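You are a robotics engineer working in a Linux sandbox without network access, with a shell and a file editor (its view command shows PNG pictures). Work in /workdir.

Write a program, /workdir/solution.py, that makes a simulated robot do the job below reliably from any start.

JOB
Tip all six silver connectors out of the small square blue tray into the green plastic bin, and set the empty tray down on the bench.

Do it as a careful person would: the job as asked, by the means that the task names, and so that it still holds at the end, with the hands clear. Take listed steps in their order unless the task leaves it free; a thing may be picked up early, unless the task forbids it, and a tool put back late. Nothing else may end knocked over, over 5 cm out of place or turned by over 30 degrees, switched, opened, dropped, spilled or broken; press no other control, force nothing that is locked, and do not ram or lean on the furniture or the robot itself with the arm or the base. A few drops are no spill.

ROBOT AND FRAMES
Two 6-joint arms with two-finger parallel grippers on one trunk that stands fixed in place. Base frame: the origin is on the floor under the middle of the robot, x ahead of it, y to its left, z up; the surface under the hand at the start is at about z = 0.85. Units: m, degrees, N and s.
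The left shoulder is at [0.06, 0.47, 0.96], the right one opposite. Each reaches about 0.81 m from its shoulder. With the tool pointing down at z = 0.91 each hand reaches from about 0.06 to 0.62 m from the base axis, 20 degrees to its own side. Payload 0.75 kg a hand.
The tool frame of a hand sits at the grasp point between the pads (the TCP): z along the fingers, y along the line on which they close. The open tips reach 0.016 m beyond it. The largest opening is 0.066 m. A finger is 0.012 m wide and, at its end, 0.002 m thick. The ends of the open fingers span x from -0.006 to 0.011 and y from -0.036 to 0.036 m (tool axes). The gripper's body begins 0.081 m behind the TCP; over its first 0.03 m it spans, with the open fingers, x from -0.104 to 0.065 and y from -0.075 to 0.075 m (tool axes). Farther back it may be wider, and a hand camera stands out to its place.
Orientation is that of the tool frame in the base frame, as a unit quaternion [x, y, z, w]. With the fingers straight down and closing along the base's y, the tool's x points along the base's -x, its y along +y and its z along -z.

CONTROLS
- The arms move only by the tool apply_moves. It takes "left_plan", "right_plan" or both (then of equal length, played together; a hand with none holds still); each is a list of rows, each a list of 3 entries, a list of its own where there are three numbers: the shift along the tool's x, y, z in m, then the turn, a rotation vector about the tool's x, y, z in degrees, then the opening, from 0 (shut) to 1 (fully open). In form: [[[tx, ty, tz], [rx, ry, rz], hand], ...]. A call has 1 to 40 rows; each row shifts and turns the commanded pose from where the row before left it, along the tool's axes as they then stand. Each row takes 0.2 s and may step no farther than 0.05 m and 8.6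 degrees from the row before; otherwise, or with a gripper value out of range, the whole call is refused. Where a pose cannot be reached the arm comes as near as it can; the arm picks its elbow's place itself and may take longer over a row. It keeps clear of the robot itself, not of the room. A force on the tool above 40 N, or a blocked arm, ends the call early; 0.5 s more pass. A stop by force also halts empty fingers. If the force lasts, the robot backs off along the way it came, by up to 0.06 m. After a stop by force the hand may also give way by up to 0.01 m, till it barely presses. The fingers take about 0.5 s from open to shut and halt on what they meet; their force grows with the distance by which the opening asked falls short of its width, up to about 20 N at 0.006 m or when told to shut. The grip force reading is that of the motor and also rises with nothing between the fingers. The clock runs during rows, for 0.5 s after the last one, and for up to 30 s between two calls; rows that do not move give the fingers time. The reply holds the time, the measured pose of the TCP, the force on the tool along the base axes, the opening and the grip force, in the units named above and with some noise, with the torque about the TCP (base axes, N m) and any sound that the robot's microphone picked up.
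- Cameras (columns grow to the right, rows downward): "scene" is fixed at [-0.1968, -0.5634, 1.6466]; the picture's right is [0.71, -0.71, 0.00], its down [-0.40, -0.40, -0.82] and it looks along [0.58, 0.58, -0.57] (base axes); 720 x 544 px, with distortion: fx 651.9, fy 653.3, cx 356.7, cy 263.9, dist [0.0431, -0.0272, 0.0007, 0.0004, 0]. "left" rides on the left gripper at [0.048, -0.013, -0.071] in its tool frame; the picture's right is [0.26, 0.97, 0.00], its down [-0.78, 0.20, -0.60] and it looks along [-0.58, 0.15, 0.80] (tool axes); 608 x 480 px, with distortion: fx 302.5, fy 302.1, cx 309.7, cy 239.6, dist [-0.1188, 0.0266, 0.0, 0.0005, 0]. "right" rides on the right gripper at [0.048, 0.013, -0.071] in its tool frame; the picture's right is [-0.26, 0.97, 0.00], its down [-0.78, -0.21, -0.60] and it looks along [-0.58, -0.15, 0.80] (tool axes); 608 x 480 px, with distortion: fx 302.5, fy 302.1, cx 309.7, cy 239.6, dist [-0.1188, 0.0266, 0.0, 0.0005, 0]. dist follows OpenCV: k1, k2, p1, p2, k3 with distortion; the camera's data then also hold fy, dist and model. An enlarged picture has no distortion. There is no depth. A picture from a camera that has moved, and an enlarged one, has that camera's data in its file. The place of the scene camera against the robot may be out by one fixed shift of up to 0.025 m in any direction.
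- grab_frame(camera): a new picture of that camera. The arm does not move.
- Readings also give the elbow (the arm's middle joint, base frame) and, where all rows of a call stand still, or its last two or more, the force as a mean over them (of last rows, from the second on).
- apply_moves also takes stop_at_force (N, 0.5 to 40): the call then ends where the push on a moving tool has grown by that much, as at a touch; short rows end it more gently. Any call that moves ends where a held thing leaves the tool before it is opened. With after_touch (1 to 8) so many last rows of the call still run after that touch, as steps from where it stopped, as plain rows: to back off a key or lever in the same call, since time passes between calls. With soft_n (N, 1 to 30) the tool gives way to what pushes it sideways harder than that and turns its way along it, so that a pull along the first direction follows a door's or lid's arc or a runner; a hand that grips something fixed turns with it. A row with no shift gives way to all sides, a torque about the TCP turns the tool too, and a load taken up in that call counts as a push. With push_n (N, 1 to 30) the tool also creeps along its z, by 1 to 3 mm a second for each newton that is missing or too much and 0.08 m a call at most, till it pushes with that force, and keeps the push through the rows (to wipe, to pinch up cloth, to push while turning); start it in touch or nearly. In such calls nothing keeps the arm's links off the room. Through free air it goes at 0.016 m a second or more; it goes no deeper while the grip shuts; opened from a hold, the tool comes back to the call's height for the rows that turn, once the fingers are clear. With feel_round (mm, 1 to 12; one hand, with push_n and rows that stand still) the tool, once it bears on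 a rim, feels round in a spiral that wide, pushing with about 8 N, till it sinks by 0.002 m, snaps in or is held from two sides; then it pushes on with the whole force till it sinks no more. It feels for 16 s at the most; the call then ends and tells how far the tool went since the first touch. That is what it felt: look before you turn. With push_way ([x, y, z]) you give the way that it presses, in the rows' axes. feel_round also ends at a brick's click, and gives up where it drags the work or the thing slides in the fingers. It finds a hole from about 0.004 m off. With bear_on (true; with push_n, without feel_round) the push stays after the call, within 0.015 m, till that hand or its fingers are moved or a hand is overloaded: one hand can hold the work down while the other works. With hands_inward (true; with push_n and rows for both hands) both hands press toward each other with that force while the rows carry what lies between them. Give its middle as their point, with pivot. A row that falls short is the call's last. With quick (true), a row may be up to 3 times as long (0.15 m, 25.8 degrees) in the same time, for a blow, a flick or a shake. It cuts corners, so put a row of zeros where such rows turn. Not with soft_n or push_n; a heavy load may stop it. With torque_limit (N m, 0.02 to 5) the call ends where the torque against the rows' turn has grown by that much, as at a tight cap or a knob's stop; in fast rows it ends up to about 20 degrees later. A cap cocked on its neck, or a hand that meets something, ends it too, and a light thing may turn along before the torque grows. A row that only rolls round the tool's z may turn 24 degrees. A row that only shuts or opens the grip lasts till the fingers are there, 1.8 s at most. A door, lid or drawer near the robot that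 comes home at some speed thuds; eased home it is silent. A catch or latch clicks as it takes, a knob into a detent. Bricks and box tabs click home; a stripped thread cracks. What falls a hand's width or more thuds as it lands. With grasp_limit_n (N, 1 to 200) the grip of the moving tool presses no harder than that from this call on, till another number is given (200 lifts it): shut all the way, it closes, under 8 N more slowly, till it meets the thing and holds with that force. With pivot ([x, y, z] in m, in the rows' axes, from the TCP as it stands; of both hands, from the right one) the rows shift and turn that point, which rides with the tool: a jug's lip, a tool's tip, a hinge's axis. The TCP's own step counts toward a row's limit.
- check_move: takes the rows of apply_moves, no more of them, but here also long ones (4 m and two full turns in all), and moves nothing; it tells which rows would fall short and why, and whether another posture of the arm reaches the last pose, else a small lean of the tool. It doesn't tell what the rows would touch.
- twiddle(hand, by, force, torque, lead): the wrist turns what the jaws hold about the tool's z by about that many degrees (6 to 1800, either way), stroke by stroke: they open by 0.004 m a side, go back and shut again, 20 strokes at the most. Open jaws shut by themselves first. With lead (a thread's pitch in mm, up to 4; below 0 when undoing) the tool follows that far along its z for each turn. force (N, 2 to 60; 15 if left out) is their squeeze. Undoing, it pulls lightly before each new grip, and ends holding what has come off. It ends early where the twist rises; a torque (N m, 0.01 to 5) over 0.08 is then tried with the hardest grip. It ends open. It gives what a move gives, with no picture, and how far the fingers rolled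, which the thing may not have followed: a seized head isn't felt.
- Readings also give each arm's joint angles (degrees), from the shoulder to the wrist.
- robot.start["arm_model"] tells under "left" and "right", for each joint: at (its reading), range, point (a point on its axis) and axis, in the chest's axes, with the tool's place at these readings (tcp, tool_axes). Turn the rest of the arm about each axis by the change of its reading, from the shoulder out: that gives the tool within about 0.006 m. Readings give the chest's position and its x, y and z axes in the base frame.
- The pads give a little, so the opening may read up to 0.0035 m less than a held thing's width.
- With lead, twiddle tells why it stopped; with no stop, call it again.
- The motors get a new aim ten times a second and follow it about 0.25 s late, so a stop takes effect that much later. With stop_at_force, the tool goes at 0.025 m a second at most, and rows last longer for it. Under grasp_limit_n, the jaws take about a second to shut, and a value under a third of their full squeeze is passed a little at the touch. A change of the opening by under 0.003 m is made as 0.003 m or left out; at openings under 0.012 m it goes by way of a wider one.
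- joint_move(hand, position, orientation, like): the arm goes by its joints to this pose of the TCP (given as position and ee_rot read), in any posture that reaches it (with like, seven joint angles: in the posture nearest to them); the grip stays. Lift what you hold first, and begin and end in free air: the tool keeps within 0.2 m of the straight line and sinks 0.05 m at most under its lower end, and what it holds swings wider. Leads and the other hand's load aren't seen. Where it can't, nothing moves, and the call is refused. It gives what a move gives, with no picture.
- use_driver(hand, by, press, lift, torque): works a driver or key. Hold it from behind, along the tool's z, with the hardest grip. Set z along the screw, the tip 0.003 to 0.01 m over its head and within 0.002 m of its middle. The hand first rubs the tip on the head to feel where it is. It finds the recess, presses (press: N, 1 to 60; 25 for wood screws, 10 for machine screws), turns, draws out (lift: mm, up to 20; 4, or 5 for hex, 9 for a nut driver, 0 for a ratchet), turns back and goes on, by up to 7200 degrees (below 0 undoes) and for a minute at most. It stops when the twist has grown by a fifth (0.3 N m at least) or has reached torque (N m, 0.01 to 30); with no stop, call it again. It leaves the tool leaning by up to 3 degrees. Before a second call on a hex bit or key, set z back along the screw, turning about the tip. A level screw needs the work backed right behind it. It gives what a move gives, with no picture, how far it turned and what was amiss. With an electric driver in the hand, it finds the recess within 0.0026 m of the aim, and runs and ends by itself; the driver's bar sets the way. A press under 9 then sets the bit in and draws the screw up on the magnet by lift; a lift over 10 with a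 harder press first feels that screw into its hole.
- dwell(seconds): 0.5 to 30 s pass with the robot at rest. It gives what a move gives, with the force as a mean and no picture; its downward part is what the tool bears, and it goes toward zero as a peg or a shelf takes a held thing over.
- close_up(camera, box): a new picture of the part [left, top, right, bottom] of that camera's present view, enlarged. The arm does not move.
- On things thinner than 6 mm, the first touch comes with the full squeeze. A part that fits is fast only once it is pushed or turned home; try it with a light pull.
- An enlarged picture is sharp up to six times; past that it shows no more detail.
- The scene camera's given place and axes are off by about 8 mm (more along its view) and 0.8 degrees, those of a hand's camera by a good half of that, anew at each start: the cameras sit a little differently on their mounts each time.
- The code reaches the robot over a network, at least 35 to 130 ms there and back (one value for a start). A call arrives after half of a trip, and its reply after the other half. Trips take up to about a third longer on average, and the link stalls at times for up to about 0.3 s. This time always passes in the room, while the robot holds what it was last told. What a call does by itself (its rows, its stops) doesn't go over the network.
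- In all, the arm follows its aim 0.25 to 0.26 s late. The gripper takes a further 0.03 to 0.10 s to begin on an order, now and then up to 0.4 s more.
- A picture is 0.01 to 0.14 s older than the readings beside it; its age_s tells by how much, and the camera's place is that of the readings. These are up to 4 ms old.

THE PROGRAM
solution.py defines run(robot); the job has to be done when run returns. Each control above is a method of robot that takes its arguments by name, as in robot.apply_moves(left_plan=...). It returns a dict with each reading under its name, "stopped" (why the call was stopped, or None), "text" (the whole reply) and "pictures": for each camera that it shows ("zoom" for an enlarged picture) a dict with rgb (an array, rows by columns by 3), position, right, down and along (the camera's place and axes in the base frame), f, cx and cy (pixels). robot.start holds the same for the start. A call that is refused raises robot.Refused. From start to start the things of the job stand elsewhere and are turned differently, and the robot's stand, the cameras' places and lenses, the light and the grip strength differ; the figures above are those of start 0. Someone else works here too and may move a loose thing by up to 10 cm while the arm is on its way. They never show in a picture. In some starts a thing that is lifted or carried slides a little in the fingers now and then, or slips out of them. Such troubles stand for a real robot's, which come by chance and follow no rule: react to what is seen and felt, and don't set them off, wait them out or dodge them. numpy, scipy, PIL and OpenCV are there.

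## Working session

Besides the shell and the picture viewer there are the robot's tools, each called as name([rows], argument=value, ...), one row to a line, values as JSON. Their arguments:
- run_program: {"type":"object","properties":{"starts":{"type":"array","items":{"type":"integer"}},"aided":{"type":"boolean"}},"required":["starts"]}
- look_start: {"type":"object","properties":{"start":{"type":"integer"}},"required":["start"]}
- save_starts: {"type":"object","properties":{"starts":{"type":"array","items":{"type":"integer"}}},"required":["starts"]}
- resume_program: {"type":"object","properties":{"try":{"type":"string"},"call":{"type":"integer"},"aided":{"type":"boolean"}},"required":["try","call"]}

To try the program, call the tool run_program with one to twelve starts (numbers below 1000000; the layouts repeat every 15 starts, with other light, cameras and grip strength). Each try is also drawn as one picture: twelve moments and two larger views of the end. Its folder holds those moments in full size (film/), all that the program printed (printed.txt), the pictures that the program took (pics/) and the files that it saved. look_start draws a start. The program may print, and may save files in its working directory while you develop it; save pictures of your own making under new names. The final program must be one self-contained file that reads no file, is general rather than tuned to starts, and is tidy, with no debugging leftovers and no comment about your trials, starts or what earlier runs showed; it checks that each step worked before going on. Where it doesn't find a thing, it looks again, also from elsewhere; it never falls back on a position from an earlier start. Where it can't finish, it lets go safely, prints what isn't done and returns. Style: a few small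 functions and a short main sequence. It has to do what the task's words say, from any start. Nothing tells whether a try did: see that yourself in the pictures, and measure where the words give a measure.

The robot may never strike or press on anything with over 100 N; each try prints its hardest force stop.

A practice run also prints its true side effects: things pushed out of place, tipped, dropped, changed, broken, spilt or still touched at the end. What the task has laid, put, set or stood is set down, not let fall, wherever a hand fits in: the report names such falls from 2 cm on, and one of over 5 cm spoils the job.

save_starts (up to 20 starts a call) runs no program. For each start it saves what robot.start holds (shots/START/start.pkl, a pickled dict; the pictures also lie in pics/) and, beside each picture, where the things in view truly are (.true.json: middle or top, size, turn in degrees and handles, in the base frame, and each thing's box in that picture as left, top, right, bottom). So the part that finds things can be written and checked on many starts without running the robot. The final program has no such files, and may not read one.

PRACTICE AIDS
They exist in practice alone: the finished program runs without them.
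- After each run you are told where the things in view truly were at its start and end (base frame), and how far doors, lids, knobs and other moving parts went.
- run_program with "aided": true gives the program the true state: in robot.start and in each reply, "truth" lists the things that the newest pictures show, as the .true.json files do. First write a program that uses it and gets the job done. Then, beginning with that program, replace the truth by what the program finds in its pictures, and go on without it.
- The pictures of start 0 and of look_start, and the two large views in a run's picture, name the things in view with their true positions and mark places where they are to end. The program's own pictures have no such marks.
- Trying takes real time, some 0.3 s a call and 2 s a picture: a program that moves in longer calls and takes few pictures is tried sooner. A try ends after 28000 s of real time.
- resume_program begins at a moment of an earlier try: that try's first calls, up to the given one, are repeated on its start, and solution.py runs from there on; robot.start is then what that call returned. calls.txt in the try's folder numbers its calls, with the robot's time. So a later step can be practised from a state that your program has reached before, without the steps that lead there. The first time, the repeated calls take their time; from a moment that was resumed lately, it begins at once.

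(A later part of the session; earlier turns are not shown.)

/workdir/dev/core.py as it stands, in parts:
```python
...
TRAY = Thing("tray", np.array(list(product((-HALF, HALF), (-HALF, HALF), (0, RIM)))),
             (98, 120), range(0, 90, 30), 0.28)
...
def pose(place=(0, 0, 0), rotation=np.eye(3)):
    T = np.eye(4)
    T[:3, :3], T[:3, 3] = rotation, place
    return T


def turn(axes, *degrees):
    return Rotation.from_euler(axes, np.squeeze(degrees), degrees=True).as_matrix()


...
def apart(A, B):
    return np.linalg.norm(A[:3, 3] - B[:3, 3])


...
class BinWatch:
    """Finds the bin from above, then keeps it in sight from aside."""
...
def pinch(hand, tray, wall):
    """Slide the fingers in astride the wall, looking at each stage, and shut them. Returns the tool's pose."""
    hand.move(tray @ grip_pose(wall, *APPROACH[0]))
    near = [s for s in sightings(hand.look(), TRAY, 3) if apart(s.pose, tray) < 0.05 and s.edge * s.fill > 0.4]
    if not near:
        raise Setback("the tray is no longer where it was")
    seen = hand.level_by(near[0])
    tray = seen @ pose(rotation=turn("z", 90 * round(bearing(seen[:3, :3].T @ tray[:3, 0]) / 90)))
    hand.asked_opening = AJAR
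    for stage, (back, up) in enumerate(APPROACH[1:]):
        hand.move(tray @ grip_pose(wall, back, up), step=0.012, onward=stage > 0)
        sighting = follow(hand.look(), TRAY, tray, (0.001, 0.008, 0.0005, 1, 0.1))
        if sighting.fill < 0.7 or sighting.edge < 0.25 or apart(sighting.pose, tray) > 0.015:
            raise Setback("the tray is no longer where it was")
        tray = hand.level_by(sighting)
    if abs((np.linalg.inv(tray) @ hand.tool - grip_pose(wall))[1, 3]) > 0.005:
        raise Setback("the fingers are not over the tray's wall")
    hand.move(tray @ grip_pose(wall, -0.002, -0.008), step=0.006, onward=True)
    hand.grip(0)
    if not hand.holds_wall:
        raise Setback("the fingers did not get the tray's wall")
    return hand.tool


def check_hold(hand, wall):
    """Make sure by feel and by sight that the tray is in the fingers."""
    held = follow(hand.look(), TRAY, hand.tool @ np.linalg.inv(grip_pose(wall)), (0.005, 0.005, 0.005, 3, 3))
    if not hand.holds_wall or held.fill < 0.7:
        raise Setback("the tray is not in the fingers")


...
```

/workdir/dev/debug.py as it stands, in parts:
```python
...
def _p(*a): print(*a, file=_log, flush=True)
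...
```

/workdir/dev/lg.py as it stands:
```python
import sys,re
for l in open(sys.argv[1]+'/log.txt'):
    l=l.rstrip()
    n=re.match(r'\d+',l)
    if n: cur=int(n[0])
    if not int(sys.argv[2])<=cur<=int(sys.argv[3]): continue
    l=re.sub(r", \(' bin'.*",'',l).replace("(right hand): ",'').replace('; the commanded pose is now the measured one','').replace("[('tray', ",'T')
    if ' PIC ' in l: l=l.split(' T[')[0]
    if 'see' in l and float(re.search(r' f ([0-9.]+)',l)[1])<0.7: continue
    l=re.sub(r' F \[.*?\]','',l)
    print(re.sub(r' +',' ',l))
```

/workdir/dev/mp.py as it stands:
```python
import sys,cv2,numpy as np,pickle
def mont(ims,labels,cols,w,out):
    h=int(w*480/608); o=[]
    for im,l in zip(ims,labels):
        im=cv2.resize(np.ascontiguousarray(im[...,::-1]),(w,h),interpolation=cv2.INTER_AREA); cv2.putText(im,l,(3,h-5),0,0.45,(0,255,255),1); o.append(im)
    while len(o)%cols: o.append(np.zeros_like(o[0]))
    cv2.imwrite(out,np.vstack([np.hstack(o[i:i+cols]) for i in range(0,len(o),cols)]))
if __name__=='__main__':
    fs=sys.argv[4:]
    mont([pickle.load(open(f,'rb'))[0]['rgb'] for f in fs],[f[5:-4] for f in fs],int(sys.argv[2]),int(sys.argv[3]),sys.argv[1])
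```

```bash
cd /workdir; python dev/lg.py runs/020_start62 188 262 | cut -c1-210; python dev/mp.py /tmp/m.png 4 420 runs/020_start62/p063.pkl runs/020_start62/p066.pkl runs/020_start62/p068.pkl runs/020_start62/p070.pkl runs/020_start62/p194.pkl runs/020_start62/p196.pkl runs/020_start62/p198.pkl runs/020_start62/p200.pkl
```

```text
188 231.5 r return_stray 6 [0.4069, -0.3452, 0.8882] trail [ 3 -6 6] o 0.0135 T[0.435, -0.322, 0.858], 171.0, 0)
189 232.9 r grip 3 [0.4065, -0.3452, 0.8873] trail [ 2 -6 5] o 0.0215 T[0.435, -0.322, 0.858], 171.0, 0)
190 234.8 r find 5 [0.4072, -0.3516, 1.0295] trail [ 1 -6 -10] o 0.0215 T[0.435, -0.322, 0.858], 171.0, 0)
191 237.0 r find 8 [0.3926, -0.3216, 1.0426] trail [ 0 -7 0] o 0.066 T[0.435, -0.322, 0.858], 171.0, 0)
192 PIC right find
 see tray [ 0.4322 -0.3249 0.8521] yaw 78.7 lean [-0.1 -0.2] e 1.00 f 0.85 tip [ -9.8 49.7 176.6]
193 240.0 r pinch 10 [0.3033, -0.3577, 0.9425] trail [ 2 -2 4] o 0.066 T[0.435, -0.322, 0.858], 171.0, 0)
194 PIC right pinch
 see tray [ 0.4398 -0.3417 0.8483] yaw -13.0 lean [ 0.1 -1.1] e 0.61 f 0.82 tip [-123.5 -45.8 77.5]
195 242.4 r pinch 7 [0.3678, -0.3887, 0.9122] trail [-3 -5 1] o 0.018 T[0.435, -0.322, 0.858], 171.0, 0)
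196 PIC right pinch
 see tray [ 0.4419 -0.3377 0.8503] yaw -12.9 lean [ 0.1 -0.2] e 0.94 f 0.79 tip [-54.9 -66.3 45. ]
197 243.8 r pinch 3 [0.3985, -0.3856, 0.8972] trail [-3 -6 1] o 0.018 T[0.435, -0.322, 0.858], 171.0, 0)
198 PIC right pinch
 see tray [ 0.4433 -0.336 0.8513] yaw -12.9 lean [ 0.1 -0.1] e 0.55 f 0.74 tip [-26.2 -57.9 29.1]
199 245.1 r pinch 2 [0.4108, -0.3866, 0.8911] trail [-3 -6 1] o 0.018 T[0.435, -0.322, 0.858], 171.0, 0)
200 PIC right pinch
201 246.5 r grip 3 [0.4113, -0.3862, 0.8914] trail [-2 -6 1] o 0.018 T[0.435, -0.322, 0.858], 171.0, 0)
202 248.2 r find 5 [0.411, -0.3922, 1.029] trail [ 0 -6 -11] o 0.018 T[0.435, -0.322, 0.858], 171.0, 0)
203 250.8 r find 10 [0.3921, -0.3215, 1.0432] trail [ 0 -7 1] o 0.066 T[0.435, -0.322, 0.858], 171.0, 0)
204 PIC right find
 see tray [ 0.4321 -0.3252 0.8514] yaw -11.3 lean [-0.2 1.4] e 1.00 f 0.84 tip [-49.9 -9.3 177.4]
205 253.8 r pinch 10 [0.3037, -0.3579, 0.9412] trail [ 3 -2 4] o 0.066 T[0.435, -0.322, 0.858], 171.0, 0)
206 PIC right pinch
 see tray [ 0.4399 -0.3414 0.8489] yaw -13.0 lean [-0.1 -1. ] e 0.55 f 0.82 tip [-123.4 -45.8 75.5]
207 256.0 r pinch 7 [0.3685, -0.3886, 0.913] trail [-3 -5 1] o 0.0177 T[0.435, -0.322, 0.858], 171.0, 0)
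208 PIC right pinch
 see tray [ 0.4419 -0.3376 0.8506] yaw -13.0 lean [ 0.1 -0.2] e 0.94 f 0.79 tip [-54. -66.5 45.4]
209 257.5 r pinch 3 [0.3982, -0.3853, 0.8982] trail [-2 -6 1] o 0.0177 T[0.435, -0.322, 0.858], 171.0, 0)
210 PIC right pinch
 see tray [ 0.4431 -0.336 0.8517] yaw -13.0 lean [ 0.1 -0.1] e 0.56 f 0.74 tip [-26.4 -57.9 29.7]
211 258.7 r pinch 2 [0.4099, -0.3867, 0.891] trail [-3 -7 1] o 0.0177 T[0.435, -0.322, 0.858], 171.0, 0)
212 PIC right pinch
213 260.2 r grip 3 [0.4108, -0.3862, 0.8908] trail [-2 -6 1] o 0.0177 T[0.435, -0.322, 0.858], 171.0, 0)
214 261.8 r find 5 [0.4103, -0.3919, 1.03] trail [ 0 -6 -10] o 0.0177 T[0.435, -0.322, 0.858], 171.0, 0)
215 264.4 r find 10 [0.3921, -0.322, 1.0428] trail [ 1 -7 1] o 0.0657 T[0.435, -0.322, 0.858], 171.0, 0)
216 PIC right find
 see tray [ 0.4316 -0.3255 0.8514] yaw 78.7 lean [0. 1.1] e 1.00 f 0.84 tip [ -9.5 49.6 177.1]
217 267.3 r pinch 10 [0.3035, -0.3579, 0.9418] trail [ 3 -1 4] o 0.0657 T[0.435, -0.322, 0.858], 171.0, 0)
218 PIC right pinch
 see tray [ 0.4398 -0.3412 0.8485] yaw -13.0 lean [-0.2 -0.9] e 0.56 f 0.82 tip [-123.9 -46.3 76.4]
219 269.6 r pinch 7 [0.3682, -0.3886, 0.9127] trail [-3 -6 1] o 0.0177 T[0.435, -0.322, 0.858], 171.0, 0)
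220 PIC right pinch
 see tray [ 0.4421 -0.3377 0.8507] yaw -13.0 lean [ 0.1 -0.2] e 0.94 f 0.79 tip [-54.3 -66.5 45.2]
221 271.2 r pinch 3 [0.3988, -0.3848, 0.8984] trail [-2 -6 2] o 0.0177 T[0.435, -0.322, 0.858], 171.0, 0)
222 PIC right pinch
 see tray [ 0.4431 -0.3361 0.8516] yaw -12.9 lean [ 0.1 -0.1] e 0.57 f 0.75 tip [-26. -57.4 29.8]
223 272.4 r pinch 2 [0.4102, -0.3864, 0.8908] trail [-3 -6 1] o 0.0177 T[0.435, -0.322, 0.858], 171.0, 0)
224 PIC right pinch
225 273.9 r grip 3 [0.4107, -0.3863, 0.891] trail [-2 -6 1] o 0.0177 T[0.435, -0.322, 0.858], 171.0, 0)
226 275.6 r find 5 [0.4104, -0.3917, 1.0299] trail [ 0 -5 -10] o 0.0177 T[0.435, -0.322, 0.858], 171.0, 0)
227 278.3 r find 10 [0.3927, -0.3223, 1.043] trail [ 2 -7 1] o 0.0658 T[0.435, -0.322, 0.858], 171.0, 0)
228 PIC right find
 see tray [ 0.4316 -0.3252 0.8514] yaw 78.7 lean [0. 1.2] e 1.00 f 0.84 tip [ -9.9 48.9 177. ]
229 281.6 r pinch 12 [0.4582, -0.4612, 0.9371] trail [-5 -5 0] o 0.0658 T[0.435, -0.322, 0.858], 171.0, 0)
230 PIC right pinch
 see tray [ 0.5826 -0.4195 0.842 ] yaw -3.5 lean [-0.7 0.9] e 0.57 f 0.77 tip [-120.9 -42.1 78.4]
 see tray [ 0.4421 -0.319 0.8577] yaw -10.5 lean [ 1.1 -0.7] e 0.88 f 0.86 tip [ 41.2 -130.3 62.4]
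231 284.0 r pinch 7 [0.4833, -0.3938, 0.9208] trail [-4 -8 0] o 0.0179 T[0.435, -0.322, 0.858], 171.0, 0)
232 PIC right pinch
 see tray [ 0.4406 -0.3212 0.8574] yaw 79.4 lean [-0. 0.] e 0.95 f 0.85 tip [-56.5 -54.9 46.7]
233 285.5 r pinch 3 [0.4909, -0.3646, 0.9056] trail [-2 -9 1] o 0.0179 T[0.435, -0.322, 0.858], 171.0, 0)
234 PIC right pinch
 see tray [ 0.4399 -0.3213 0.8574] yaw 79.5 lean [-0. 0.] e 0.60 f 0.80 tip [-25.8 -57.4 31.8]
235 286.7 r pinch 2 [0.4924, -0.3532, 0.8971] trail [-2 -9 2] o 0.0179 T[0.435, -0.322, 0.858], 171.0, 0)
236 PIC right pinch
 see tray [ 0.4398 -0.3215 0.8572] yaw 79.4 lean [-0. 0.] e 0.57 f 0.82 tip [-14.3 -57. 23.3]
237 288.8 r pinch 6 [0.5002, -0.331, 0.8766] trail [ 4 -7 9] o 0.0178 T[0.435, -0.322, 0.858], 171.0, 0)
238 290.2 r grip 3 [0.5007, -0.3305, 0.8765] trail [ 4 -6 9] o 0.002 T[0.442, -0.323, 0.858], 171.0, 0)
239 292.8 r carry_to_bin 10 [0.504, -0.3384, 1.0323] trail [ 3 -8 -19] o 0.002 T[0.448, -0.328, 1.015], 169.0, 1)
240 PIC right check_hold
 see tray [ 0.4551 -0.321 1.0059] yaw 76.6 lean [-4. -2.2] e 0.36 f 0.88 tip [ 2.1 -49.7 10.5]
241 PIC left moved
 see bin [0.3906 0.1494 0.8548] yaw -17.8 lean [-0.3 -0.1] e 1.00 f 0.98
 path D 0.699 nose 8 back [0, 0, 0, 0, 0, 0, 0, 0, 0, 0, 0, 0, 0]
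242 297.3 r carry_to_bin 16 [0.4717, 0.0446, 1.0401] trail [15 -9 -6] o 0.002 T[0.43, 0.094, 1.033], 128.0, 2)
243 PIC left moved
 see bin [0.3904 0.1493 0.8546] yaw -17.9 lean [-0.3 -0.1] e 0.97 f 0.98
 path D 0.699 nose 8 back [0, 0, 0, 0, 0, 0, 0, 0, 0, 0, 0, 0, 0]
244 306.0 r tip_out 38 [0.3485, 0.1425, 1.122] trail [18 -3 -7] o 0.002 thud, thud, thud, thud T[0.368, 0.146, 1.082], -5.0, 120)
245 307.2 r grip 3 [0.3484, 0.1426, 1.1224] trail [18 -3 -6] o 0.002 T[0.368, 0.146, 1.082], -5.0, 120)
246 312.9 r tip_out 25 [0.472, 0.0528, 1.0392] trail [ 15 -1 -27] o 0.002 T[0.431, 0.102, 1.031], 128.0, 1)
247 316.7 r set_down 16 [0.5, -0.3381, 1.0503] trail [-1 -8 -1] o 0.002 T[0.445, -0.328, 1.031], 168.0, 1)
248 PIC left moved
 see bin [0.3892 0.1496 0.8549] yaw -18.2 lean [-0.3 -0.1] e 1.00 f 0.97
249 319.4 r set_down 9 [0.5043, -0.3389, 0.911] trail [ 4 -8 5] o 0.002 T[0.446, -0.33, 0.891], 170.0, 2)
250 321.2 r set_down 6 [0.5012, -0.3322, 0.8766] trail [ 5 -10 8] o 0.002 T[0.442, -0.325, 0.858], 171.0, 0)
251 322.7 r grip 3 [0.5013, -0.3302, 0.8766] trail [ 5 -8 8] o 0.018 T[0.441, -0.325, 0.858], 172.0, 0)
252 324.3 r find 5 [0.5041, -0.3381, 1.0241] trail [ 3 -8 -16] o 0.018 T[0.441, -0.325, 0.858], 172.0, 0)
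253 327.4 r find 12 [0.3927, -0.3222, 1.0428] trail [ 2 -7 1] o 0.066 T[0.441, -0.325, 0.858], 172.0, 0)
254 PIC right find
 see tray [ 0.4388 -0.3294 0.8517] yaw 79.5 lean [-0.7 0.8] e 1.00 f 0.98 tip [ -6.5 56.9 176.7]
255 329.7 r withdraw 7 [0.3018, -0.4728, 1.1515] trail [ 1 -3 -7] o 0.066 T[0.441, -0.325, 0.858], 172.0, 0)
256 334.9 l count_missing 23 [0.3776, 0.1498, 1.1497] trail [-3 -1 -6] o 0.066 T[0.441, -0.325, 0.858], 172.0, 0)
257 PIC left count_missing
 see bin [0.3884 0.1401 0.8514] yaw -18.1 lean [-1. -0.5] e 0.99 f 0.94
 count 6
259 339.4 l withdraw 17 [0.3066, 0.4672, 1.1556] trail [ 6 -3 -2] o 0.066 T[0.441, -0.325, 0.858], 172.0, 0)
shifts [array([-0.0078, -0.0041, 0.0075]), array([-0.0029, -0.0055, -0.0009])]
```

View /tmp/m.png

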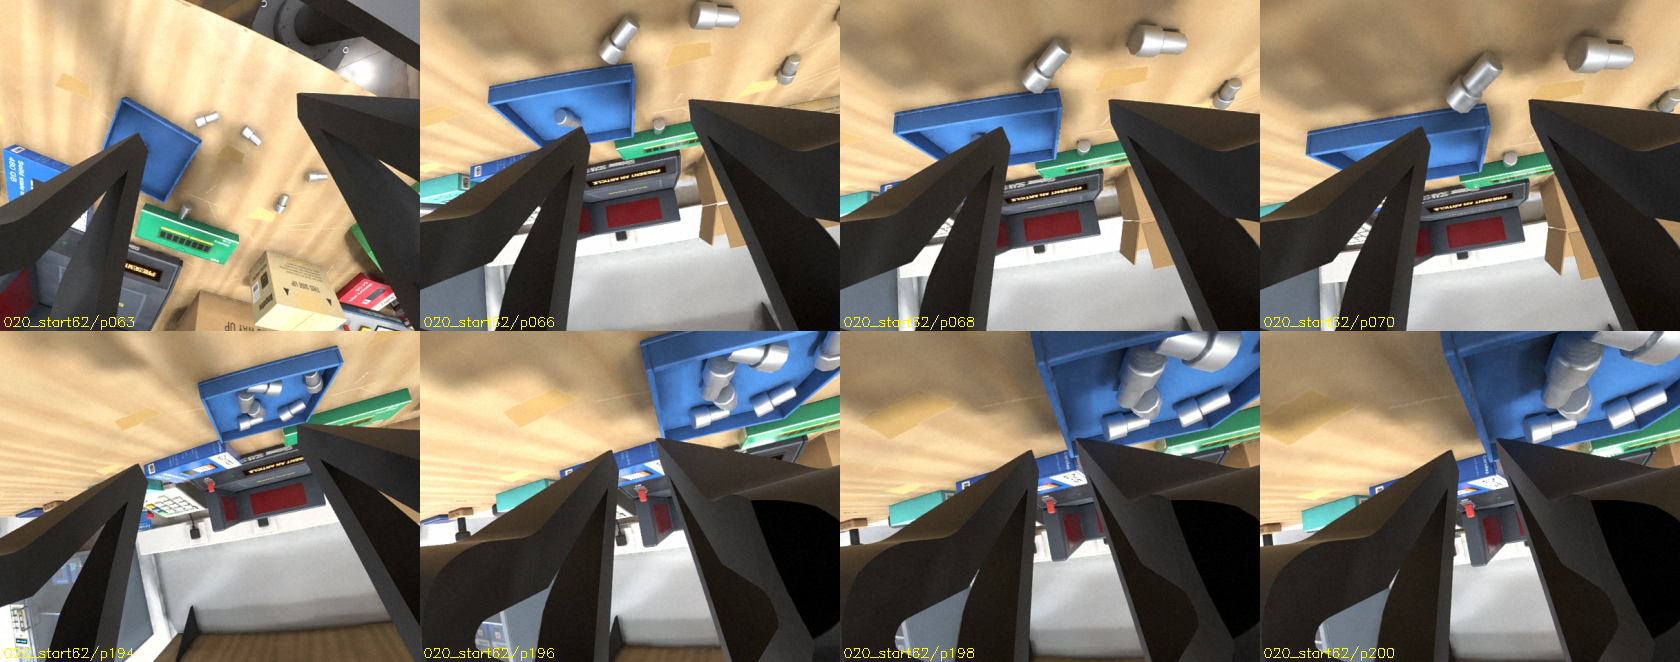

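```bash
cd /workdir; cat > /tmp/f.py <<'E'
import glob,re,numpy as np
P={'pinch':[],'check_hold':[]}
for d in sorted(glob.glob('runs/01[2-9]_*')+glob.glob('runs/02*')):
    try:L=open(d+'/log.txt').read().split('\n')
    except: continue
    for i,l in enumerate(L):
        for k in P:
            if 'PIC right '+k in l:
                m=re.search(r' e ([0-9.]+) f ([0-9.]+)',L[i+1])
                if m: P[k].append((float(m[2]),float(m[1]),d[5:],l.split()[0]))
                else: P[k].append((0,0,d[5:],l.split()[0]))
for k in P:
    print(k,len(P[k]));print(sorted(P[k])[:22]); print(sorted(P[k],key=lambda x:x[1])[:14])
E
python /tmp/f.py; python dev/lg.py runs/020_start64 30 75 | cut -c1-200
```

```text
pinch 392
[(0.47, 0.38, '020_start62', '212'), (0.47, 0.38, '020_start62', '224'), (0.47, 0.39, '020_start62', '200'), (0.74, 0.44, '020_start64', '177'), (0.74, 0.55, '020_start62', '198'), (0.74, 0.56, '020_start62', '210'), (0.75, 0.57, '020_start62', '222'), (0.76, 0.74, '020_start61', '33'), (0.77, 0.57, '020_start62', '230'), (0.77, 0.57, '020_start64', '175'), (0.78, 0.8, '013_start9', '46'), (0.79, 0.69, '020_start61', '31'), (0.79, 0.94, '020_start62', '196'), (0.79, 0.94, '020_start62', '208'), (0.79, 0.94, '020_start62', '220'), (0.8, 0.35, '019_start61', '16'), (0.8, 0.36, '017_start58', '16'), (0.8, 0.43, '015_start42', '27'), (0.8, 0.49, '017_start58', '31'), (0.8, 0.5, '020_start64', '173'), (0.8, 0.51, '017_start58', '29'), (0.8, 0.6, '020_start62', '234')]
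[(0.81, 0.26, '015_start42', '14'), (0.85, 0.26, '017_start62', '16'), (0.85, 0.26, '019_start62', '16'), (0.84, 0.3, '019_start62', '14'), (0.81, 0.33, '017_start61', '16'), (0.81, 0.33, '019_start61', '73'), (0.87, 0.34, '012_start38', '16'), (0.84, 0.34, '015_start42', '16'), (0.85, 0.34, '015_start49', '16'), (0.83, 0.34, '017_start62', '14'), (0.83, 0.35, '017_start61', '14'), (0.8, 0.35, '019_start61', '16'), (0.86, 0.36, '013_start4', '16'), (0.88, 0.36, '014_start7', '14')]
check_hold 46
[(0.83, 0.47, '020_start64', '181'), (0.88, 0.36, '020_start62', '240'), (0.89, 0.35, '019_start61', '77'), (0.9, 0.36, '017_start61', '20'), (0.9, 0.38, '012_start38', '20'), (0.91, 0.48, '017_start62', '20'), (0.92, 0.31, '019_start62', '97'), (0.92, 0.45, '014_start7', '20'), (0.92, 0.45, '015_start42', '35'), (0.92, 0.46, '012_start39', '20'), (0.92, 0.61, '020_start65', '168'), (0.93, 0.45, '012_start35', '20'), (0.93, 0.46, '017_start32', '20'), (0.94, 0.33, '012_start37', '20'), (0.94, 0.45, '016_start32', '24'), (0.94, 0.46, '012_start32', '20'), (0.94, 0.48, '015_start47', '24'), (0.94, 0.49, '015_start41', '20'), (0.94, 0.5, '012_start33', '20'), (0.94, 0.5, '017_start76', '20'), (0.94, 0.53, '015_start45', '20'), (0.94, 0.53, '015_start46', '20')]
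[(0.92, 0.31, '019_start62', '97'), (0.94, 0.33, '012_start37', '20'), (0.89, 0.35, '019_start61', '77'), (0.9, 0.36, '017_start61', '20'), (0.88, 0.36, '020_start62', '240'), (0.9, 0.38, '012_start38', '20'), (0.97, 0.38, '015_start51', '20'), (0.95, 0.4, '015_start44', '35'), (0.95, 0.4, '020_start61', '37'), (0.93, 0.45, '012_start35', '20'), (0.92, 0.45, '014_start7', '20'), (0.96, 0.45, '015_start40', '35'), (0.92, 0.45, '015_start42', '35'), (0.94, 0.45, '016_start32', '24')]
30 PIC left count_missing
 see bin [0.4802 0.0997 0.8487] yaw 90.5 lean [0.7 2.5] e 0.99 f 0.99
 count 0
32 42.2 l count_missing 2 [0.4604, 0.1131, 1.0871] trail [ 3 -4 -18] o 0.066 T[0.568, -0.521, 0.858], 169.0, 0)
33 PIC left count_missing
 see bin [0.4835 0.1006 0.8483] yaw 91.2 lean [0.6 3.1] e 0.96 f 0.99
 count 0
35 47.9 l find 23 [0.3613, 0.1542, 1.1211] trail [ 5 -3 -10] o 0.066 T[0.568, -0.521, 0.858], 169.0, 0)
36 PIC left find
 see bin [0.4803 0.1081 0.8506] yaw 90.4 lean [0.5 2.7] e 0.99 f 0.99
37 50.1 l locate 4 [0.2855, 0.2147, 1.1956] trail [ 5 -4 -7] o 0.066 T[0.568, -0.521, 0.858], 169.0, 0)
38 PIC left locate
 see bin [0.4861 0.1022 0.8493] yaw 90.4 lean [1.3 1.3] e 1.00 f 0.98
39 52.6 r spot_stray 8 [0.5195, -0.4199, 1.0381] trail [-2 -2 -4] o 0.0657 T[0.568, -0.521, 0.858], 169.0, 0)
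40 PIC right spot_stray
 stray [ 0.536 -0.435] err [ 2 -1 0] area 374 in tool [-45 -16 176]
 stray [ 0.565 -0.409] err [8 4 0] area 705 in tool [-75 9 170]
 stray [ 0.602 -0.398] err [ 0 -1 0] area 337 in tool [-113 17 164]
 stray [ 0.639 -0.431] err [2 2 0] area 357 in tool [-147 -18 158]
41 53.9 r spot_stray 1 [0.5058, -0.4134, 1.0315] trail [ 5 -1 -16] o 0.0657 T[0.568, -0.521, 0.858], 169.0, 0)
42 PIC right spot_stray
 stray [ 0.536 -0.435] err [ 2 -1 0] area 373 in tool [-64 -23 165]
 sgrip closing 105 slant 40 open 0.032
43 56.4 r pick_up 8 [0.5329, -0.4346, 1.0172] trail [ 2 1 -11] o 0.0327 T[0.568, -0.521, 0.858], 169.0, 0)
44 58.5 r pick_up 7 [0.5122, -0.4405, 0.9368] trail [1 1 4] o 0.0327 T[0.568, -0.521, 0.858], 169.0, 0)
45 PIC right pick_up
 stray [ 0.556 -0.42 ] err [-1 -7 0] area 1055 in tool [14 8 92]
46 60.1 r pick_up 3 [0.5222, -0.4303, 0.9054] trail [-2 -1 1] o 0.0327 T[0.568, -0.521, 0.858], 169.0, 0)
47 PIC right pick_up
48 62.6 r grip 3 [0.5224, -0.4298, 0.9049] trail [-2 -1 0] o 0.0405 T[0.568, -0.521, 0.858], 169.0, 0)
49 64.0 r find 4 [0.5214, -0.4303, 1.0213] trail [ -1 -1 -19] o 0.0405 T[0.568, -0.521, 0.858], 169.0, 0)
50 66.4 r find 8 [0.5378, -0.4914, 1.0397] trail [ 1 1 -2] o 0.0657 T[0.568, -0.521, 0.858], 169.0, 0)
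51 PIC right find
 see tray [ 0.5675 -0.5206 0.8515] yaw 79.3 lean [ 0.1 -0.1] e 1.00 f 0.98 tip [ 22. 46. 173.9]
 see tray [ 0.7038 -0.5658 0.8534] yaw 0.6 lean [-0.8 -1.2] e 0.79 f 0.85 tip [-176.9 77.2 172.3]
52 67.9 r spot_stray 3 [0.5262, -0.4192, 1.0261] trail [ 4 -1 -16] o 0.0657 T[0.568, -0.521, 0.858], 169.0, 0)
53 PIC right spot_stray
 stray [ 0.535 -0.435] err [ 1 -1 0] area 363 in tool [-43 -16 164]
 stray [ 0.564 -0.409] err [7 4 0] area 703 in tool [-73 8 157]
 stray [ 0.602 -0.398] err [ 0 -1 0] area 344 in tool [-110 17 149]
 stray [ 0.638 -0.431] err [1 2 0] area 360 in tool [-144 -19 142]
54 69.1 r spot_stray 1 [0.5039, -0.4147, 1.0339] trail [ 4 -2 -14] o 0.0657 T[0.568, -0.521, 0.858], 169.0, 0)
55 PIC right spot_stray
 stray [ 0.535 -0.435] err [ 1 -1 0] area 369 in tool [-66 -22 166]
 sgrip closing 150 slant 40 open 0.045
56 72.2 r pick_up 11 [0.5331, -0.4409, 1.0267] trail [ 1 -1 -1] o 0.0447 T[0.568, -0.521, 0.858], 169.0, 0)
57 74.2 r pick_up 7 [0.5228, -0.4565, 0.9368] trail [0 1 4] o 0.0447 T[0.568, -0.521, 0.858], 169.0, 0)
58 PIC right pick_up
 stray [ 0.555 -0.418] err [-2 -5 0] area 958 in tool [13 -9 92]
59 75.8 r pick_up 3 [0.5343, -0.449, 0.9037] trail [-4 0 -1] o 0.0447 T[0.568, -0.521, 0.858], 169.0, 0)
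60 PIC right pick_up
 stray [ 0.554 -0.418] err [-3 -5 0] area 793 in tool [ 2 -3 59]
61 76.8 r pick_up 1 [0.5407, -0.4443, 0.8947] trail [-3 -1 1] o 0.0447 T[0.568, -0.521, 0.858], 169.0, 0)
62 PIC right pick_up
 stray [ 0.554 -0.418] err [-3 -5 0] area 761 in tool [ 2 2 47]
63 78.7 r pick_up 5 [0.5484, -0.4391, 0.8712] trail [ 3 -2 10] o 0.0444 T[0.568, -0.521, 0.858], 169.0, 0)
64 80.1 r grip 3 [0.5486, -0.4386, 0.8714] trail [ 3 -1 10] o 0.0168 T[0.557, -0.514, 0.858], 169.0, 0)
65 82.6 r return_stray 9 [0.5631, -0.5224, 0.9319] trail [-2 3 -1] o 0.0132 T[0.555, -0.516, 0.858], 170.0, 0)
66 84.4 r return_stray 6 [0.5682, -0.5273, 0.8786] trail [1 1 2] o 0.0132 T[0.555, -0.516, 0.858], 170.0, 0)
67 86.7 r grip 3 [0.5683, -0.5274, 0.8786] trail [1 1 2] o 0.021 T[0.555, -0.516, 0.858], 170.0, 0)
68 88.4 r find 5 [0.5698, -0.5285, 1.0196] trail [ 2 -1 -20] o 0.021 T[0.555, -0.516, 0.858], 170.0, 0)
69 91.7 r find 12 [0.5369, -0.493, 1.0406] trail [ 0 -1 -1] o 0.0657 T[0.555, -0.516, 0.858], 170.0, 0)
70 PIC right find
 see tray [ 0.5539 -0.517 0.8514] yaw -9.2 lean [ 0.1 -0.4] e 1.00 f 0.97 tip [-32.1 19.7 174.8]
 see tray [ 0.7031 -0.5663 0.8533] yaw 0.5 lean [-0.8 -1.3] e 0.78 f 0.85 tip [-177.3 75.7 173.1]
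71 93.2 r spot_stray 3 [0.5259, -0.4201, 1.0247] trail [ 4 -2 -17] o 0.0657 T[0.555, -0.516, 0.858], 170.0, 0)
72 PIC right spot_stray
 stray [ 0.564 -0.409] err [7 4 0] area 702 in tool [-73 9 156]
 stray [ 0.6 -0.398] err [-2 -1 0] area 344 in tool [-109 17 148]
 stray [ 0.636 -0.432] err [-1 1 0] area 364 in tool [-142 -18 141]
73 94.3 r spot_stray 1 [0.5269, -0.3904, 1.0448] trail [ 0 -3 -3] o 0.0657 T[0.555, -0.516, 0.858], 170.0, 0)
74 PIC right spot_stray
 stray [ 0.564 -0.41 ] err [7 3 0] area 730 in tool [-66 -24 179]
 sgrip closing 90 slant 40 open 0.062
75 97.0 r pick_up 8 [0.5598, -0.4109, 1.0139] trail [ 2 -1 -14] o 0.0618 T[0.555, -0.516, 0.858], 170.0, 0)
```

```bash
cd /workdir; cp dev/core.py dev/core_020.py
python - <<'E'
p='dev/core.py';s=open(p).read()
s=s.replace("if sighting.fill < 0.7 or sighting.edge < 0.25 or apart(sighting.pose, tray) > 0.015:","if sighting.fill < 0.4 or sighting.edge < 0.15 or apart(sighting.pose, tray) > 0.015:")
s=s.replace("if not hand.holds_wall or held.fill < 0.7:","if not hand.holds_wall or held.fill < 0.4:")
open(p,'w').write(s)
E
cat > dev/stage2.py <<'E'

# pretend that tray and bin have been moved: the first sightings are falsified
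_find = find
_done = set()
def _off(T):
    rng = np.random.default_rng(int(abs(T[0, 3]) * 1e6))
    return pose(turn('z', rng.uniform(0, 360)) @ [rng.uniform(0.03, 0.1), 0, 0])
def find(hand, thing, wanted, last=None):
    s = _find(hand, thing, wanted, last)
    if thing is TRAY and 'tray' not in _done:
        _done.add('tray'); O = _off(s.pose); _p('STAGED tray', O[:2, 3])
        global _contents_of
        _contents_of = s
        return s._replace(pose=O @ s.pose)
    return s
_binit = BinWatch.__init__
def _bi(self, hand):
    _binit(self, hand); O = _off(self.pose); _p('STAGED bin', O[:2, 3])
    self.pose, self.seen = O @ self.pose, O @ self.seen
BinWatch.__init__ = _bi
E
cat dev/core.py dev/debug.py dev/stage2.py > solution.py
```

```text
(no output)
```

run_program(starts=[66,67,68,69,70], aided=true)

```text
start 66: the program ran to its end; ended at 114 s after 83 calls; force stops 0; side effects: none; picture: runs/021_start66/film.png
truly, at the start (base frame, m): screws tray middle [0.35, -0.15, 0.858], turned -180.0 degrees; returns bin middle [0.328, 0.168, 0.905], turned -34.0 degrees; camera connector middle [0.375, -0.128, 0.867], turned -180.0 degrees; camera connector middle [0.35, -0.128, 0.867], turned -180.0 degrees; camera connector middle [0.325, -0.128, 0.867], turned -180.0 degrees; camera connector middle [0.375, -0.172, 0.867], turned -180.0 degrees; camera connector middle [0.35, -0.172, 0.867], turned -180.0 degrees; camera connector middle [0.325, -0.172, 0.867], turned -180.0 degrees; charger box middle [0.515, 0.395, 0.91], turned -86.0 degrees; solid state drive box middle [0.507, -0.455, 0.861], turned 0.0 degrees; mouse box middle [0.52, 0.545, 0.875], turned 0.0 degrees; hub box middle [0.515, -0.615, 0.865], turned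 -90.0 degrees; scan station power switch middle [0.593, -0.465, 0.892], turned to 50.0 degrees (shut 0.0, open 50.0); battery box middle [0.515, 0.285, 0.877], turned -96.0 degrees; label printer power switch middle [0.636, 0.447, 0.901], turned to 50.0 degrees (shut 0.0, open 50.0); label printer return key middle [0.62, 0.57, 0.886], slid to -0.0 (shut 0.0, open 0.004)
truly, at the end (base frame, m): screws tray middle [0.352, -0.146, 0.858], turned -179.0 degrees; returns bin middle [0.328, 0.168, 0.905], turned -34.0 degrees; camera connector middle [0.363, 0.227, 0.86], turned 179.0 degrees; camera connector middle [0.227, 0.148, 0.867], turned 107.0 degrees; camera connector middle [0.341, 0.099, 0.86], turned -66.0 degrees; camera connector middle [0.284, 0.197, 0.86], turned 48.0 degrees; camera connector middle [0.387, 0.123, 0.867], turned 24.0 degrees; camera connector middle [0.243, 0.134, 0.86], turned -65.0 degrees; charger box middle [0.515, 0.395, 0.91], turned -86.0 degrees; solid state drive box middle [0.507, -0.455, 0.861], turned 0.0 degrees; mouse box middle [0.52, 0.545, 0.875], turned 0.0 degrees; hub box middle [0.515, -0.615, 0.865], turned -90.0 degrees; scan station power switch middle [0.593, -0.465, 0.892], turned to 50.0 degrees (shut 0.0, open 50.0); battery box middle [0.515, 0.285, 0.877], turned -96.0 degrees; label printer power switch middle [0.636, 0.447, 0.901], turned to 50.0 degrees (shut 0.0, open 50.0); memory box middle [0.5, -0.225, 0.859], turned -90.0 degrees
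truly, parts that move: scan station power switch turns from 0 (shut) to 50 (open) degrees: 50 at the start, 50 to 50 on the way, 50 at the end; label printer power switch turns from 0 (shut) to 50 (open) degrees: 50 at the start, 50 to 50 on the way, 50 at the end; label printer return key slides from 0 (shut) to 4 (open) mm: -0 at the start, -0 to -0 on the way, -0 at the end; order carton first long flap turns from 0 (shut) to 105 (open) degrees: 100.6 at the start, 100.6 to 100.6 on the way, 100.6 at the end; order carton second end flap turns from 0 (shut) to 105 (open) degrees: 109.5 at the start, 109.5 to 109.5 on the way, 109.5 at the end; parcel scale power switch turns from 0 (shut) to 50 (open) degrees: 50 at the start, 50 to 50 on the way, 50 at the end; parcel scale tare key slides from 0 (shut) to 4 (open) mm: -0 at the start, -0 to -0 on the way, -0 at the end; order carton first end flap turns from 0 (shut) to 105 (open) degrees: 109.6 at the start, 109.6 to 109.6 on the way, 109.6 at the end
Looking again: the tray is no longer where it was
Not done: 1 of the 6 connectors are not seen in the bin

start 67: the program ran to its end; ended at 79 s after 53 calls; force stops 0; side effects: none; picture: runs/021_start67/film.png
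truly, at the start (base frame, m): screws tray middle [0.45, -0.15, 0.858], turned -180.0 degrees; returns bin middle [0.394, 0.077, 0.905], turned 109.0 degrees; camera connector middle [0.475, -0.128, 0.867], turned -180.0 degrees; camera connector middle [0.45, -0.128, 0.867], turned -180.0 degrees; camera connector middle [0.425, -0.128, 0.867], turned -180.0 degrees; camera connector middle [0.475, -0.172, 0.867], turned -180.0 degrees; camera connector middle [0.45, -0.172, 0.867], turned -180.0 degrees; camera connector middle [0.425, -0.172, 0.867], turned -180.0 degrees; charger box middle [0.615, 0.395, 0.91], turned -86.0 degrees; solid state drive box middle [0.607, -0.455, 0.861], turned 0.0 degrees; mouse box middle [0.62, 0.545, 0.875], turned 0.0 degrees
truly, at the end (base frame, m): screws tray middle [0.452, -0.149, 0.858], turned -179.0 degrees; returns bin middle [0.394, 0.077, 0.905], turned 109.0 degrees; camera connector middle [0.465, 0.103, 0.86], turned -70.0 degrees; camera connector middle [0.497, 0.042, 0.86], turned -15.0 degrees; camera connector middle [0.318, 0.063, 0.86], turned 90.0 degrees; camera connector middle [0.448, 0.042, 0.86], turned 15.0 degrees; camera connector middle [0.33, 0.112, 0.86], turned -120.0 degrees; camera connector middle [0.423, 0.04, 0.867], turned -98.0 degrees; charger box middle [0.615, 0.395, 0.91], turned -86.0 degrees; solid state drive box middle [0.607, -0.455, 0.861], turned 0.0 degrees; mouse box middle [0.62, 0.545, 0.875], turned 0.0 degrees
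truly, parts that move: order carton first long flap turns from 0 (shut) to 105 (open) degrees: 100.6 at the start, 100.6 to 100.6 on the way, 100.6 at the end; order carton second end flap turns from 0 (shut) to 105 (open) degrees: 109.5 at the start, 109.5 to 109.5 on the way, 109.5 at the end; scan station power switch turns from 0 (shut) to 50 (open) degrees: 50 at the start, 50 to 50 on the way, 50 at the end; order carton first end flap turns from 0 (shut) to 105 (open) degrees: 109.6 at the start, 109.6 to 109.6 on the way, 109.6 at the end; parcel scale power switch turns from 0 (shut) to 50 (open) degrees: 50 at the start, 50 to 50 on the way, 50 at the end; parcel scale tare key slides from 0 (shut) to 4 (open) mm: -0 at the start, -0 to -0 on the way, -0 at the end
Looking again: the tray is no longer where it was
Done

start 68: the program ran to its end; ended at 99 s after 68 calls; force stops 0; side effects: none; picture: runs/021_start68/film.png
truly, at the start (base frame, m): screws tray middle [0.45, -0.15, 0.858], turned -180.0 degrees; returns bin middle [0.436, 0.057, 0.905], turned -103.0 degrees; camera connector middle [0.475, -0.128, 0.867], turned -180.0 degrees; camera connector middle [0.45, -0.128, 0.867], turned -180.0 degrees; camera connector middle [0.425, -0.128, 0.867], turned -180.0 degrees; camera connector middle [0.475, -0.172, 0.867], turned -180.0 degrees; camera connector middle [0.45, -0.172, 0.867], turned -180.0 degrees; camera connector middle [0.425, -0.172, 0.867], turned -180.0 degrees; charger box middle [0.615, 0.395, 0.91], turned -86.0 degrees; solid state drive box middle [0.607, -0.455, 0.861], turned 0.0 degrees; mouse box middle [0.62, 0.545, 0.875], turned 0.0 degrees
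truly, at the end (base frame, m): screws tray middle [0.454, -0.156, 0.858], turned 179.0 degrees; returns bin middle [0.436, 0.057, 0.905], turned -102.0 degrees; camera connector middle [0.351, 0.083, 0.867], turned 87.0 degrees; camera connector middle [0.415, 0.072, 0.86], turned -138.0 degrees; camera connector middle [0.453, 0.101, 0.86], turned -176.0 degrees; camera connector middle [0.383, 0.078, 0.86], turned -110.0 degrees; camera connector middle [0.444, 0.005, 0.86], turned -84.0 degrees; camera connector middle [0.386, 0.108, 0.86], turned 70.0 degrees; charger box middle [0.615, 0.395, 0.91], turned -86.0 degrees; solid state drive box middle [0.607, -0.455, 0.861], turned 0.0 degrees; mouse box middle [0.62, 0.545, 0.875], turned 0.0 degrees; hub box middle [0.615, -0.615, 0.865], turned -90.0 degrees
truly, parts that move: order carton first long flap turns from 0 (shut) to 105 (open) degrees: 100.6 at the start, 100.6 to 100.6 on the way, 100.6 at the end; order carton second end flap turns from 0 (shut) to 105 (open) degrees: 109.5 at the start, 109.5 to 109.5 on the way, 109.5 at the end; scan station power switch turns from 0 (shut) to 50 (open) degrees: 50 at the start, 50 to 50 on the way, 50 at the end; parcel scale power switch turns from 0 (shut) to 50 (open) degrees: 50 at the start, 50 to 50 on the way, 50 at the end; order carton first end flap turns from 0 (shut) to 105 (open) degrees: 109.6 at the start, 109.6 to 109.6 on the way, 109.6 at the end; parcel scale tare key slides from 0 (shut) to 4 (open) mm: -0 at the start, -0 to -0 on the way, -0 at the end
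Looking again: the tray is no longer where it was
Looking again: stopped in row 6 (right hand): the held thing left the tool; the commanded pose is now the measured one
Done

start 69: the program ran to its end; ended at 79 s after 51 calls; force stops 0; side effects: none; picture: runs/021_start69/film.png
truly, at the start (base frame, m): screws tray middle [0.4, -0.1, 0.858], turned -180.0 degrees; returns bin middle [0.377, 0.141, 0.905], turned -7.0 degrees; camera connector middle [0.425, -0.078, 0.867], turned -180.0 degrees; camera connector middle [0.4, -0.078, 0.867], turned -180.0 degrees; camera connector middle [0.375, -0.078, 0.867], turned -180.0 degrees; camera connector middle [0.425, -0.122, 0.867], turned -180.0 degrees; camera connector middle [0.4, -0.122, 0.867], turned -180.0 degrees; camera connector middle [0.375, -0.122, 0.867], turned -180.0 degrees; charger box middle [0.565, 0.445, 0.91], turned -86.0 degrees; solid state drive box middle [0.557, -0.405, 0.861], turned 0.0 degrees; hub box middle [0.565, -0.565, 0.865], turned -90.0 degrees; battery box middle [0.565, 0.335, 0.877], turned -96.0 degrees; mouse box middle [0.57, 0.595, 0.875], turned 0.0 degrees; scan station power switch middle [0.643, -0.415, 0.892], turned to 50.0 degrees (shut 0.0, open 50.0)
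truly, at the end (base frame, m): screws tray middle [0.401, -0.098, 0.858], turned -180.0 degrees; returns bin middle [0.378, 0.141, 0.905], turned -7.0 degrees; camera connector middle [0.406, 0.136, 0.86], turned -129.0 degrees; camera connector middle [0.439, 0.109, 0.86], turned -7.0 degrees; camera connector middle [0.429, 0.057, 0.86], turned -104.0 degrees; camera connector middle [0.322, 0.14, 0.86], turned -57.0 degrees; camera connector middle [0.393, 0.098, 0.86], turned -169.0 degrees; camera connector middle [0.351, 0.141, 0.86], turned -29.0 degrees; charger box middle [0.565, 0.445, 0.91], turned -86.0 degrees; solid state drive box middle [0.557, -0.405, 0.861], turned 0.0 degrees; hub box middle [0.565, -0.565, 0.865], turned -90.0 degrees; mouse box middle [0.57, 0.595, 0.875], turned 0.0 degrees; scan station power switch middle [0.643, -0.415, 0.892], turned to 50.0 degrees (shut 0.0, open 50.0)
truly, parts that move: scan station power switch turns from 0 (shut) to 50 (open) degrees: 50 at the start, 50 to 50 on the way, 50 at the end; parcel scale power switch turns from 0 (shut) to 50 (open) degrees: 50 at the start, 50 to 50 on the way, 50 at the end; order carton first long flap turns from 0 (shut) to 105 (open) degrees: 100.6 at the start, 100.6 to 100.6 on the way, 100.6 at the end; order carton second end flap turns from 0 (shut) to 105 (open) degrees: 109.5 at the start, 109.5 to 109.5 on the way, 109.5 at the end; order carton first end flap turns from 0 (shut) to 105 (open) degrees: 109.6 at the start, 109.6 to 109.6 on the way, 109.6 at the end; parcel scale tare key slides from 0 (shut) to 4 (open) mm: -0 at the start, -0 to -0 on the way, -0 at the end
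Looking again: the tray is no longer where it was
Done

start 70: the program ran to its end; ended at 78 s after 51 calls; force stops 0; side effects: none; picture: runs/021_start70/film.png
truly, at the start (base frame, m): screws tray middle [0.4, -0.15, 0.858], turned -180.0 degrees; returns bin middle [0.387, 0.109, 0.905], turned 90.0 degrees; camera connector middle [0.425, -0.128, 0.867], turned -180.0 degrees; camera connector middle [0.4, -0.128, 0.867], turned -180.0 degrees; camera connector middle [0.375, -0.128, 0.867], turned -180.0 degrees; camera connector middle [0.425, -0.172, 0.867], turned -180.0 degrees; camera connector middle [0.4, -0.172, 0.867], turned -180.0 degrees; camera connector middle [0.375, -0.172, 0.867], turned -180.0 degrees; charger box middle [0.565, 0.395, 0.91], turned -86.0 degrees; solid state drive box middle [0.557, -0.455, 0.861], turned 0.0 degrees; mouse box middle [0.57, 0.545, 0.875], turned 0.0 degrees; hub box middle [0.565, -0.615, 0.865], turned -90.0 degrees; battery box middle [0.565, 0.285, 0.877], turned -96.0 degrees; scan station power switch middle [0.643, -0.465, 0.892], turned to 50.0 degrees (shut 0.0, open 50.0)
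truly, at the end (base frame, m): screws tray middle [0.401, -0.146, 0.858], turned -178.0 degrees; returns bin middle [0.387, 0.109, 0.905], turned 90.0 degrees; camera connector middle [0.415, 0.153, 0.86], turned 139.0 degrees; camera connector middle [0.46, 0.098, 0.86], turned 131.0 degrees; camera connector middle [0.318, 0.1, 0.86], turned 43.0 degrees; camera connector middle [0.404, 0.097, 0.86], turned -138.0 degrees; camera connector middle [0.328, 0.077, 0.86], turned -49.0 degrees; camera connector middle [0.328, 0.14, 0.867], turned -5.0 degrees; charger box middle [0.565, 0.395, 0.91], turned -86.0 degrees; solid state drive box middle [0.557, -0.455, 0.861], turned 0.0 degrees; mouse box middle [0.57, 0.545, 0.875], turned 0.0 degrees; hub box middle [0.565, -0.615, 0.865], turned -90.0 degrees; battery box middle [0.565, 0.285, 0.877], turned -96.0 degrees; scan station power switch middle [0.643, -0.465, 0.892], turned to 50.0 degrees (shut 0.0, open 50.0)
truly, parts that move: scan station power switch turns from 0 (shut) to 50 (open) degrees: 50 at the start, 50 to 50 on the way, 50 at the end; parcel scale power switch turns from 0 (shut) to 50 (open) degrees: 50 at the start, 50 to 50 on the way, 50 at the end; order carton first long flap turns from 0 (shut) to 105 (open) degrees: 100.6 at the start, 100.6 to 100.6 on the way, 100.6 at the end; order carton second end flap turns from 0 (shut) to 105 (open) degrees: 109.5 at the start, 109.5 to 109.5 on the way, 109.5 at the end; parcel scale tare key slides from 0 (shut) to 4 (open) mm: -0 at the start, -0 to -0 on the way, -0 at the end; order carton first end flap turns from 0 (shut) to 105 (open) degrees: 109.6 at the start, 109.6 to 109.6 on the way, 109.6 at the end
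Looking again: the tray is no longer where it was
Done
```

```bash
cd /workdir; ls runs/021_start66/z*; grep -n "count\|STAGED" runs/021_start66/log.txt | cut -c1-100; python dev/mp.py /tmp/m.png 2 700 $(ls runs/021_start66/z*.pkl)
```

```text
runs/021_start66/z049.pkl
runs/021_start66/z052.pkl
11:STAGED bin [ 0.0293 -0.0905]
19:STAGED tray [ 0.0318 -0.0004]
82:48 75.4 l count_missing 23 [0.3142, 0.1728, 1.1535] trail [-3  1 -1] o 0.066 F [-6.7, 9.1, -11.4]
83:49 PIC left count_missing [('tray', [0.352, -0.146, 0.858], -179.0, 0), (' bin', [0.328, 0.168, 0
85:     count 5
86:51 76.6 l count_missing 2 [0.3182, 0.1704, 1.1108] trail [ 1 -2 -4] o 0.066 F [6.5, -9.2, 7.8]   
87:52 PIC left count_missing [('tray', [0.352, -0.146, 0.858], -179.0, 0), (' bin', [0.328, 0.168, 0
89:     count 5
```

View /tmp/m.png

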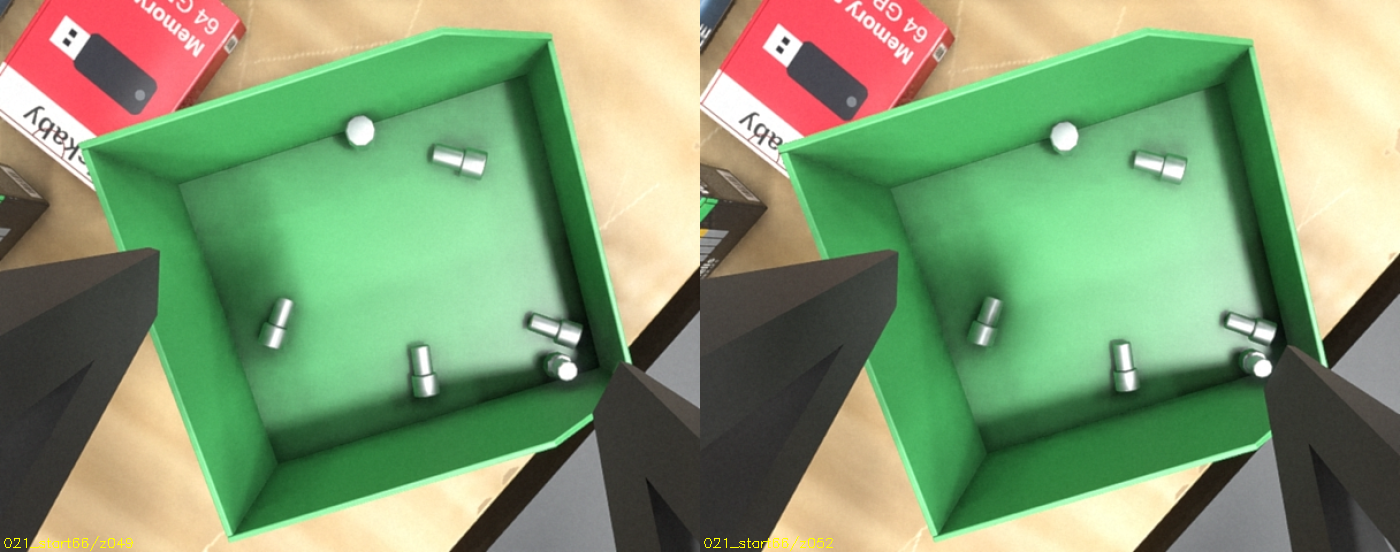

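```bash
cd /workdir; cat dev/cnt3.py; ls runs/*/z*.pkl | wc -l
```

```text
import pickle,glob,sys,os
sys.path.insert(0,'/workdir/dev')
from core import *
cache='/workdir/dev/cnt3.pkl'
C=pickle.load(open(cache,'rb')) if os.path.exists(cache) else {}
for f in sorted(glob.glob('/workdir/runs/0*_*/z*.pkl')):
    if f in C or int(f[14:17])<15: continue
    p,t=pickle.load(open(f.replace('/z','/p'),'rb')); c,_=pickle.load(open(f,'rb'))
    C[f]=(sightings(View(p),BIN,3)[0].seen,t)
pickle.dump(C,open(cache,'wb'))
if __name__=='__main__':
  for f,(T,t) in C.items():
    v=View(pickle.load(open(f,'rb'))[0])
    scale=v.scale(raised(T,0.01)); floor=(abs(v.on_level(v.rays,0.01,T))<BIN.corners.max(axis=0)+0.002).all(-1)
    o=[]
    for s in silver_spots(v,scale,floor):
        a=s.sum()/scale**2*1e6; P=np.argwhere(s).astype(np.float32); r=np.sort(cv2.minAreaRect(P)[1])/scale*1e3
        if a>290 or a<150: o.append('%d(%.0fx%.0f h%d)'%(a,*r,cv2.contourArea(cv2.convexHull(P))/scale**2*1e6))
    print(f[14:],*o)
49
```

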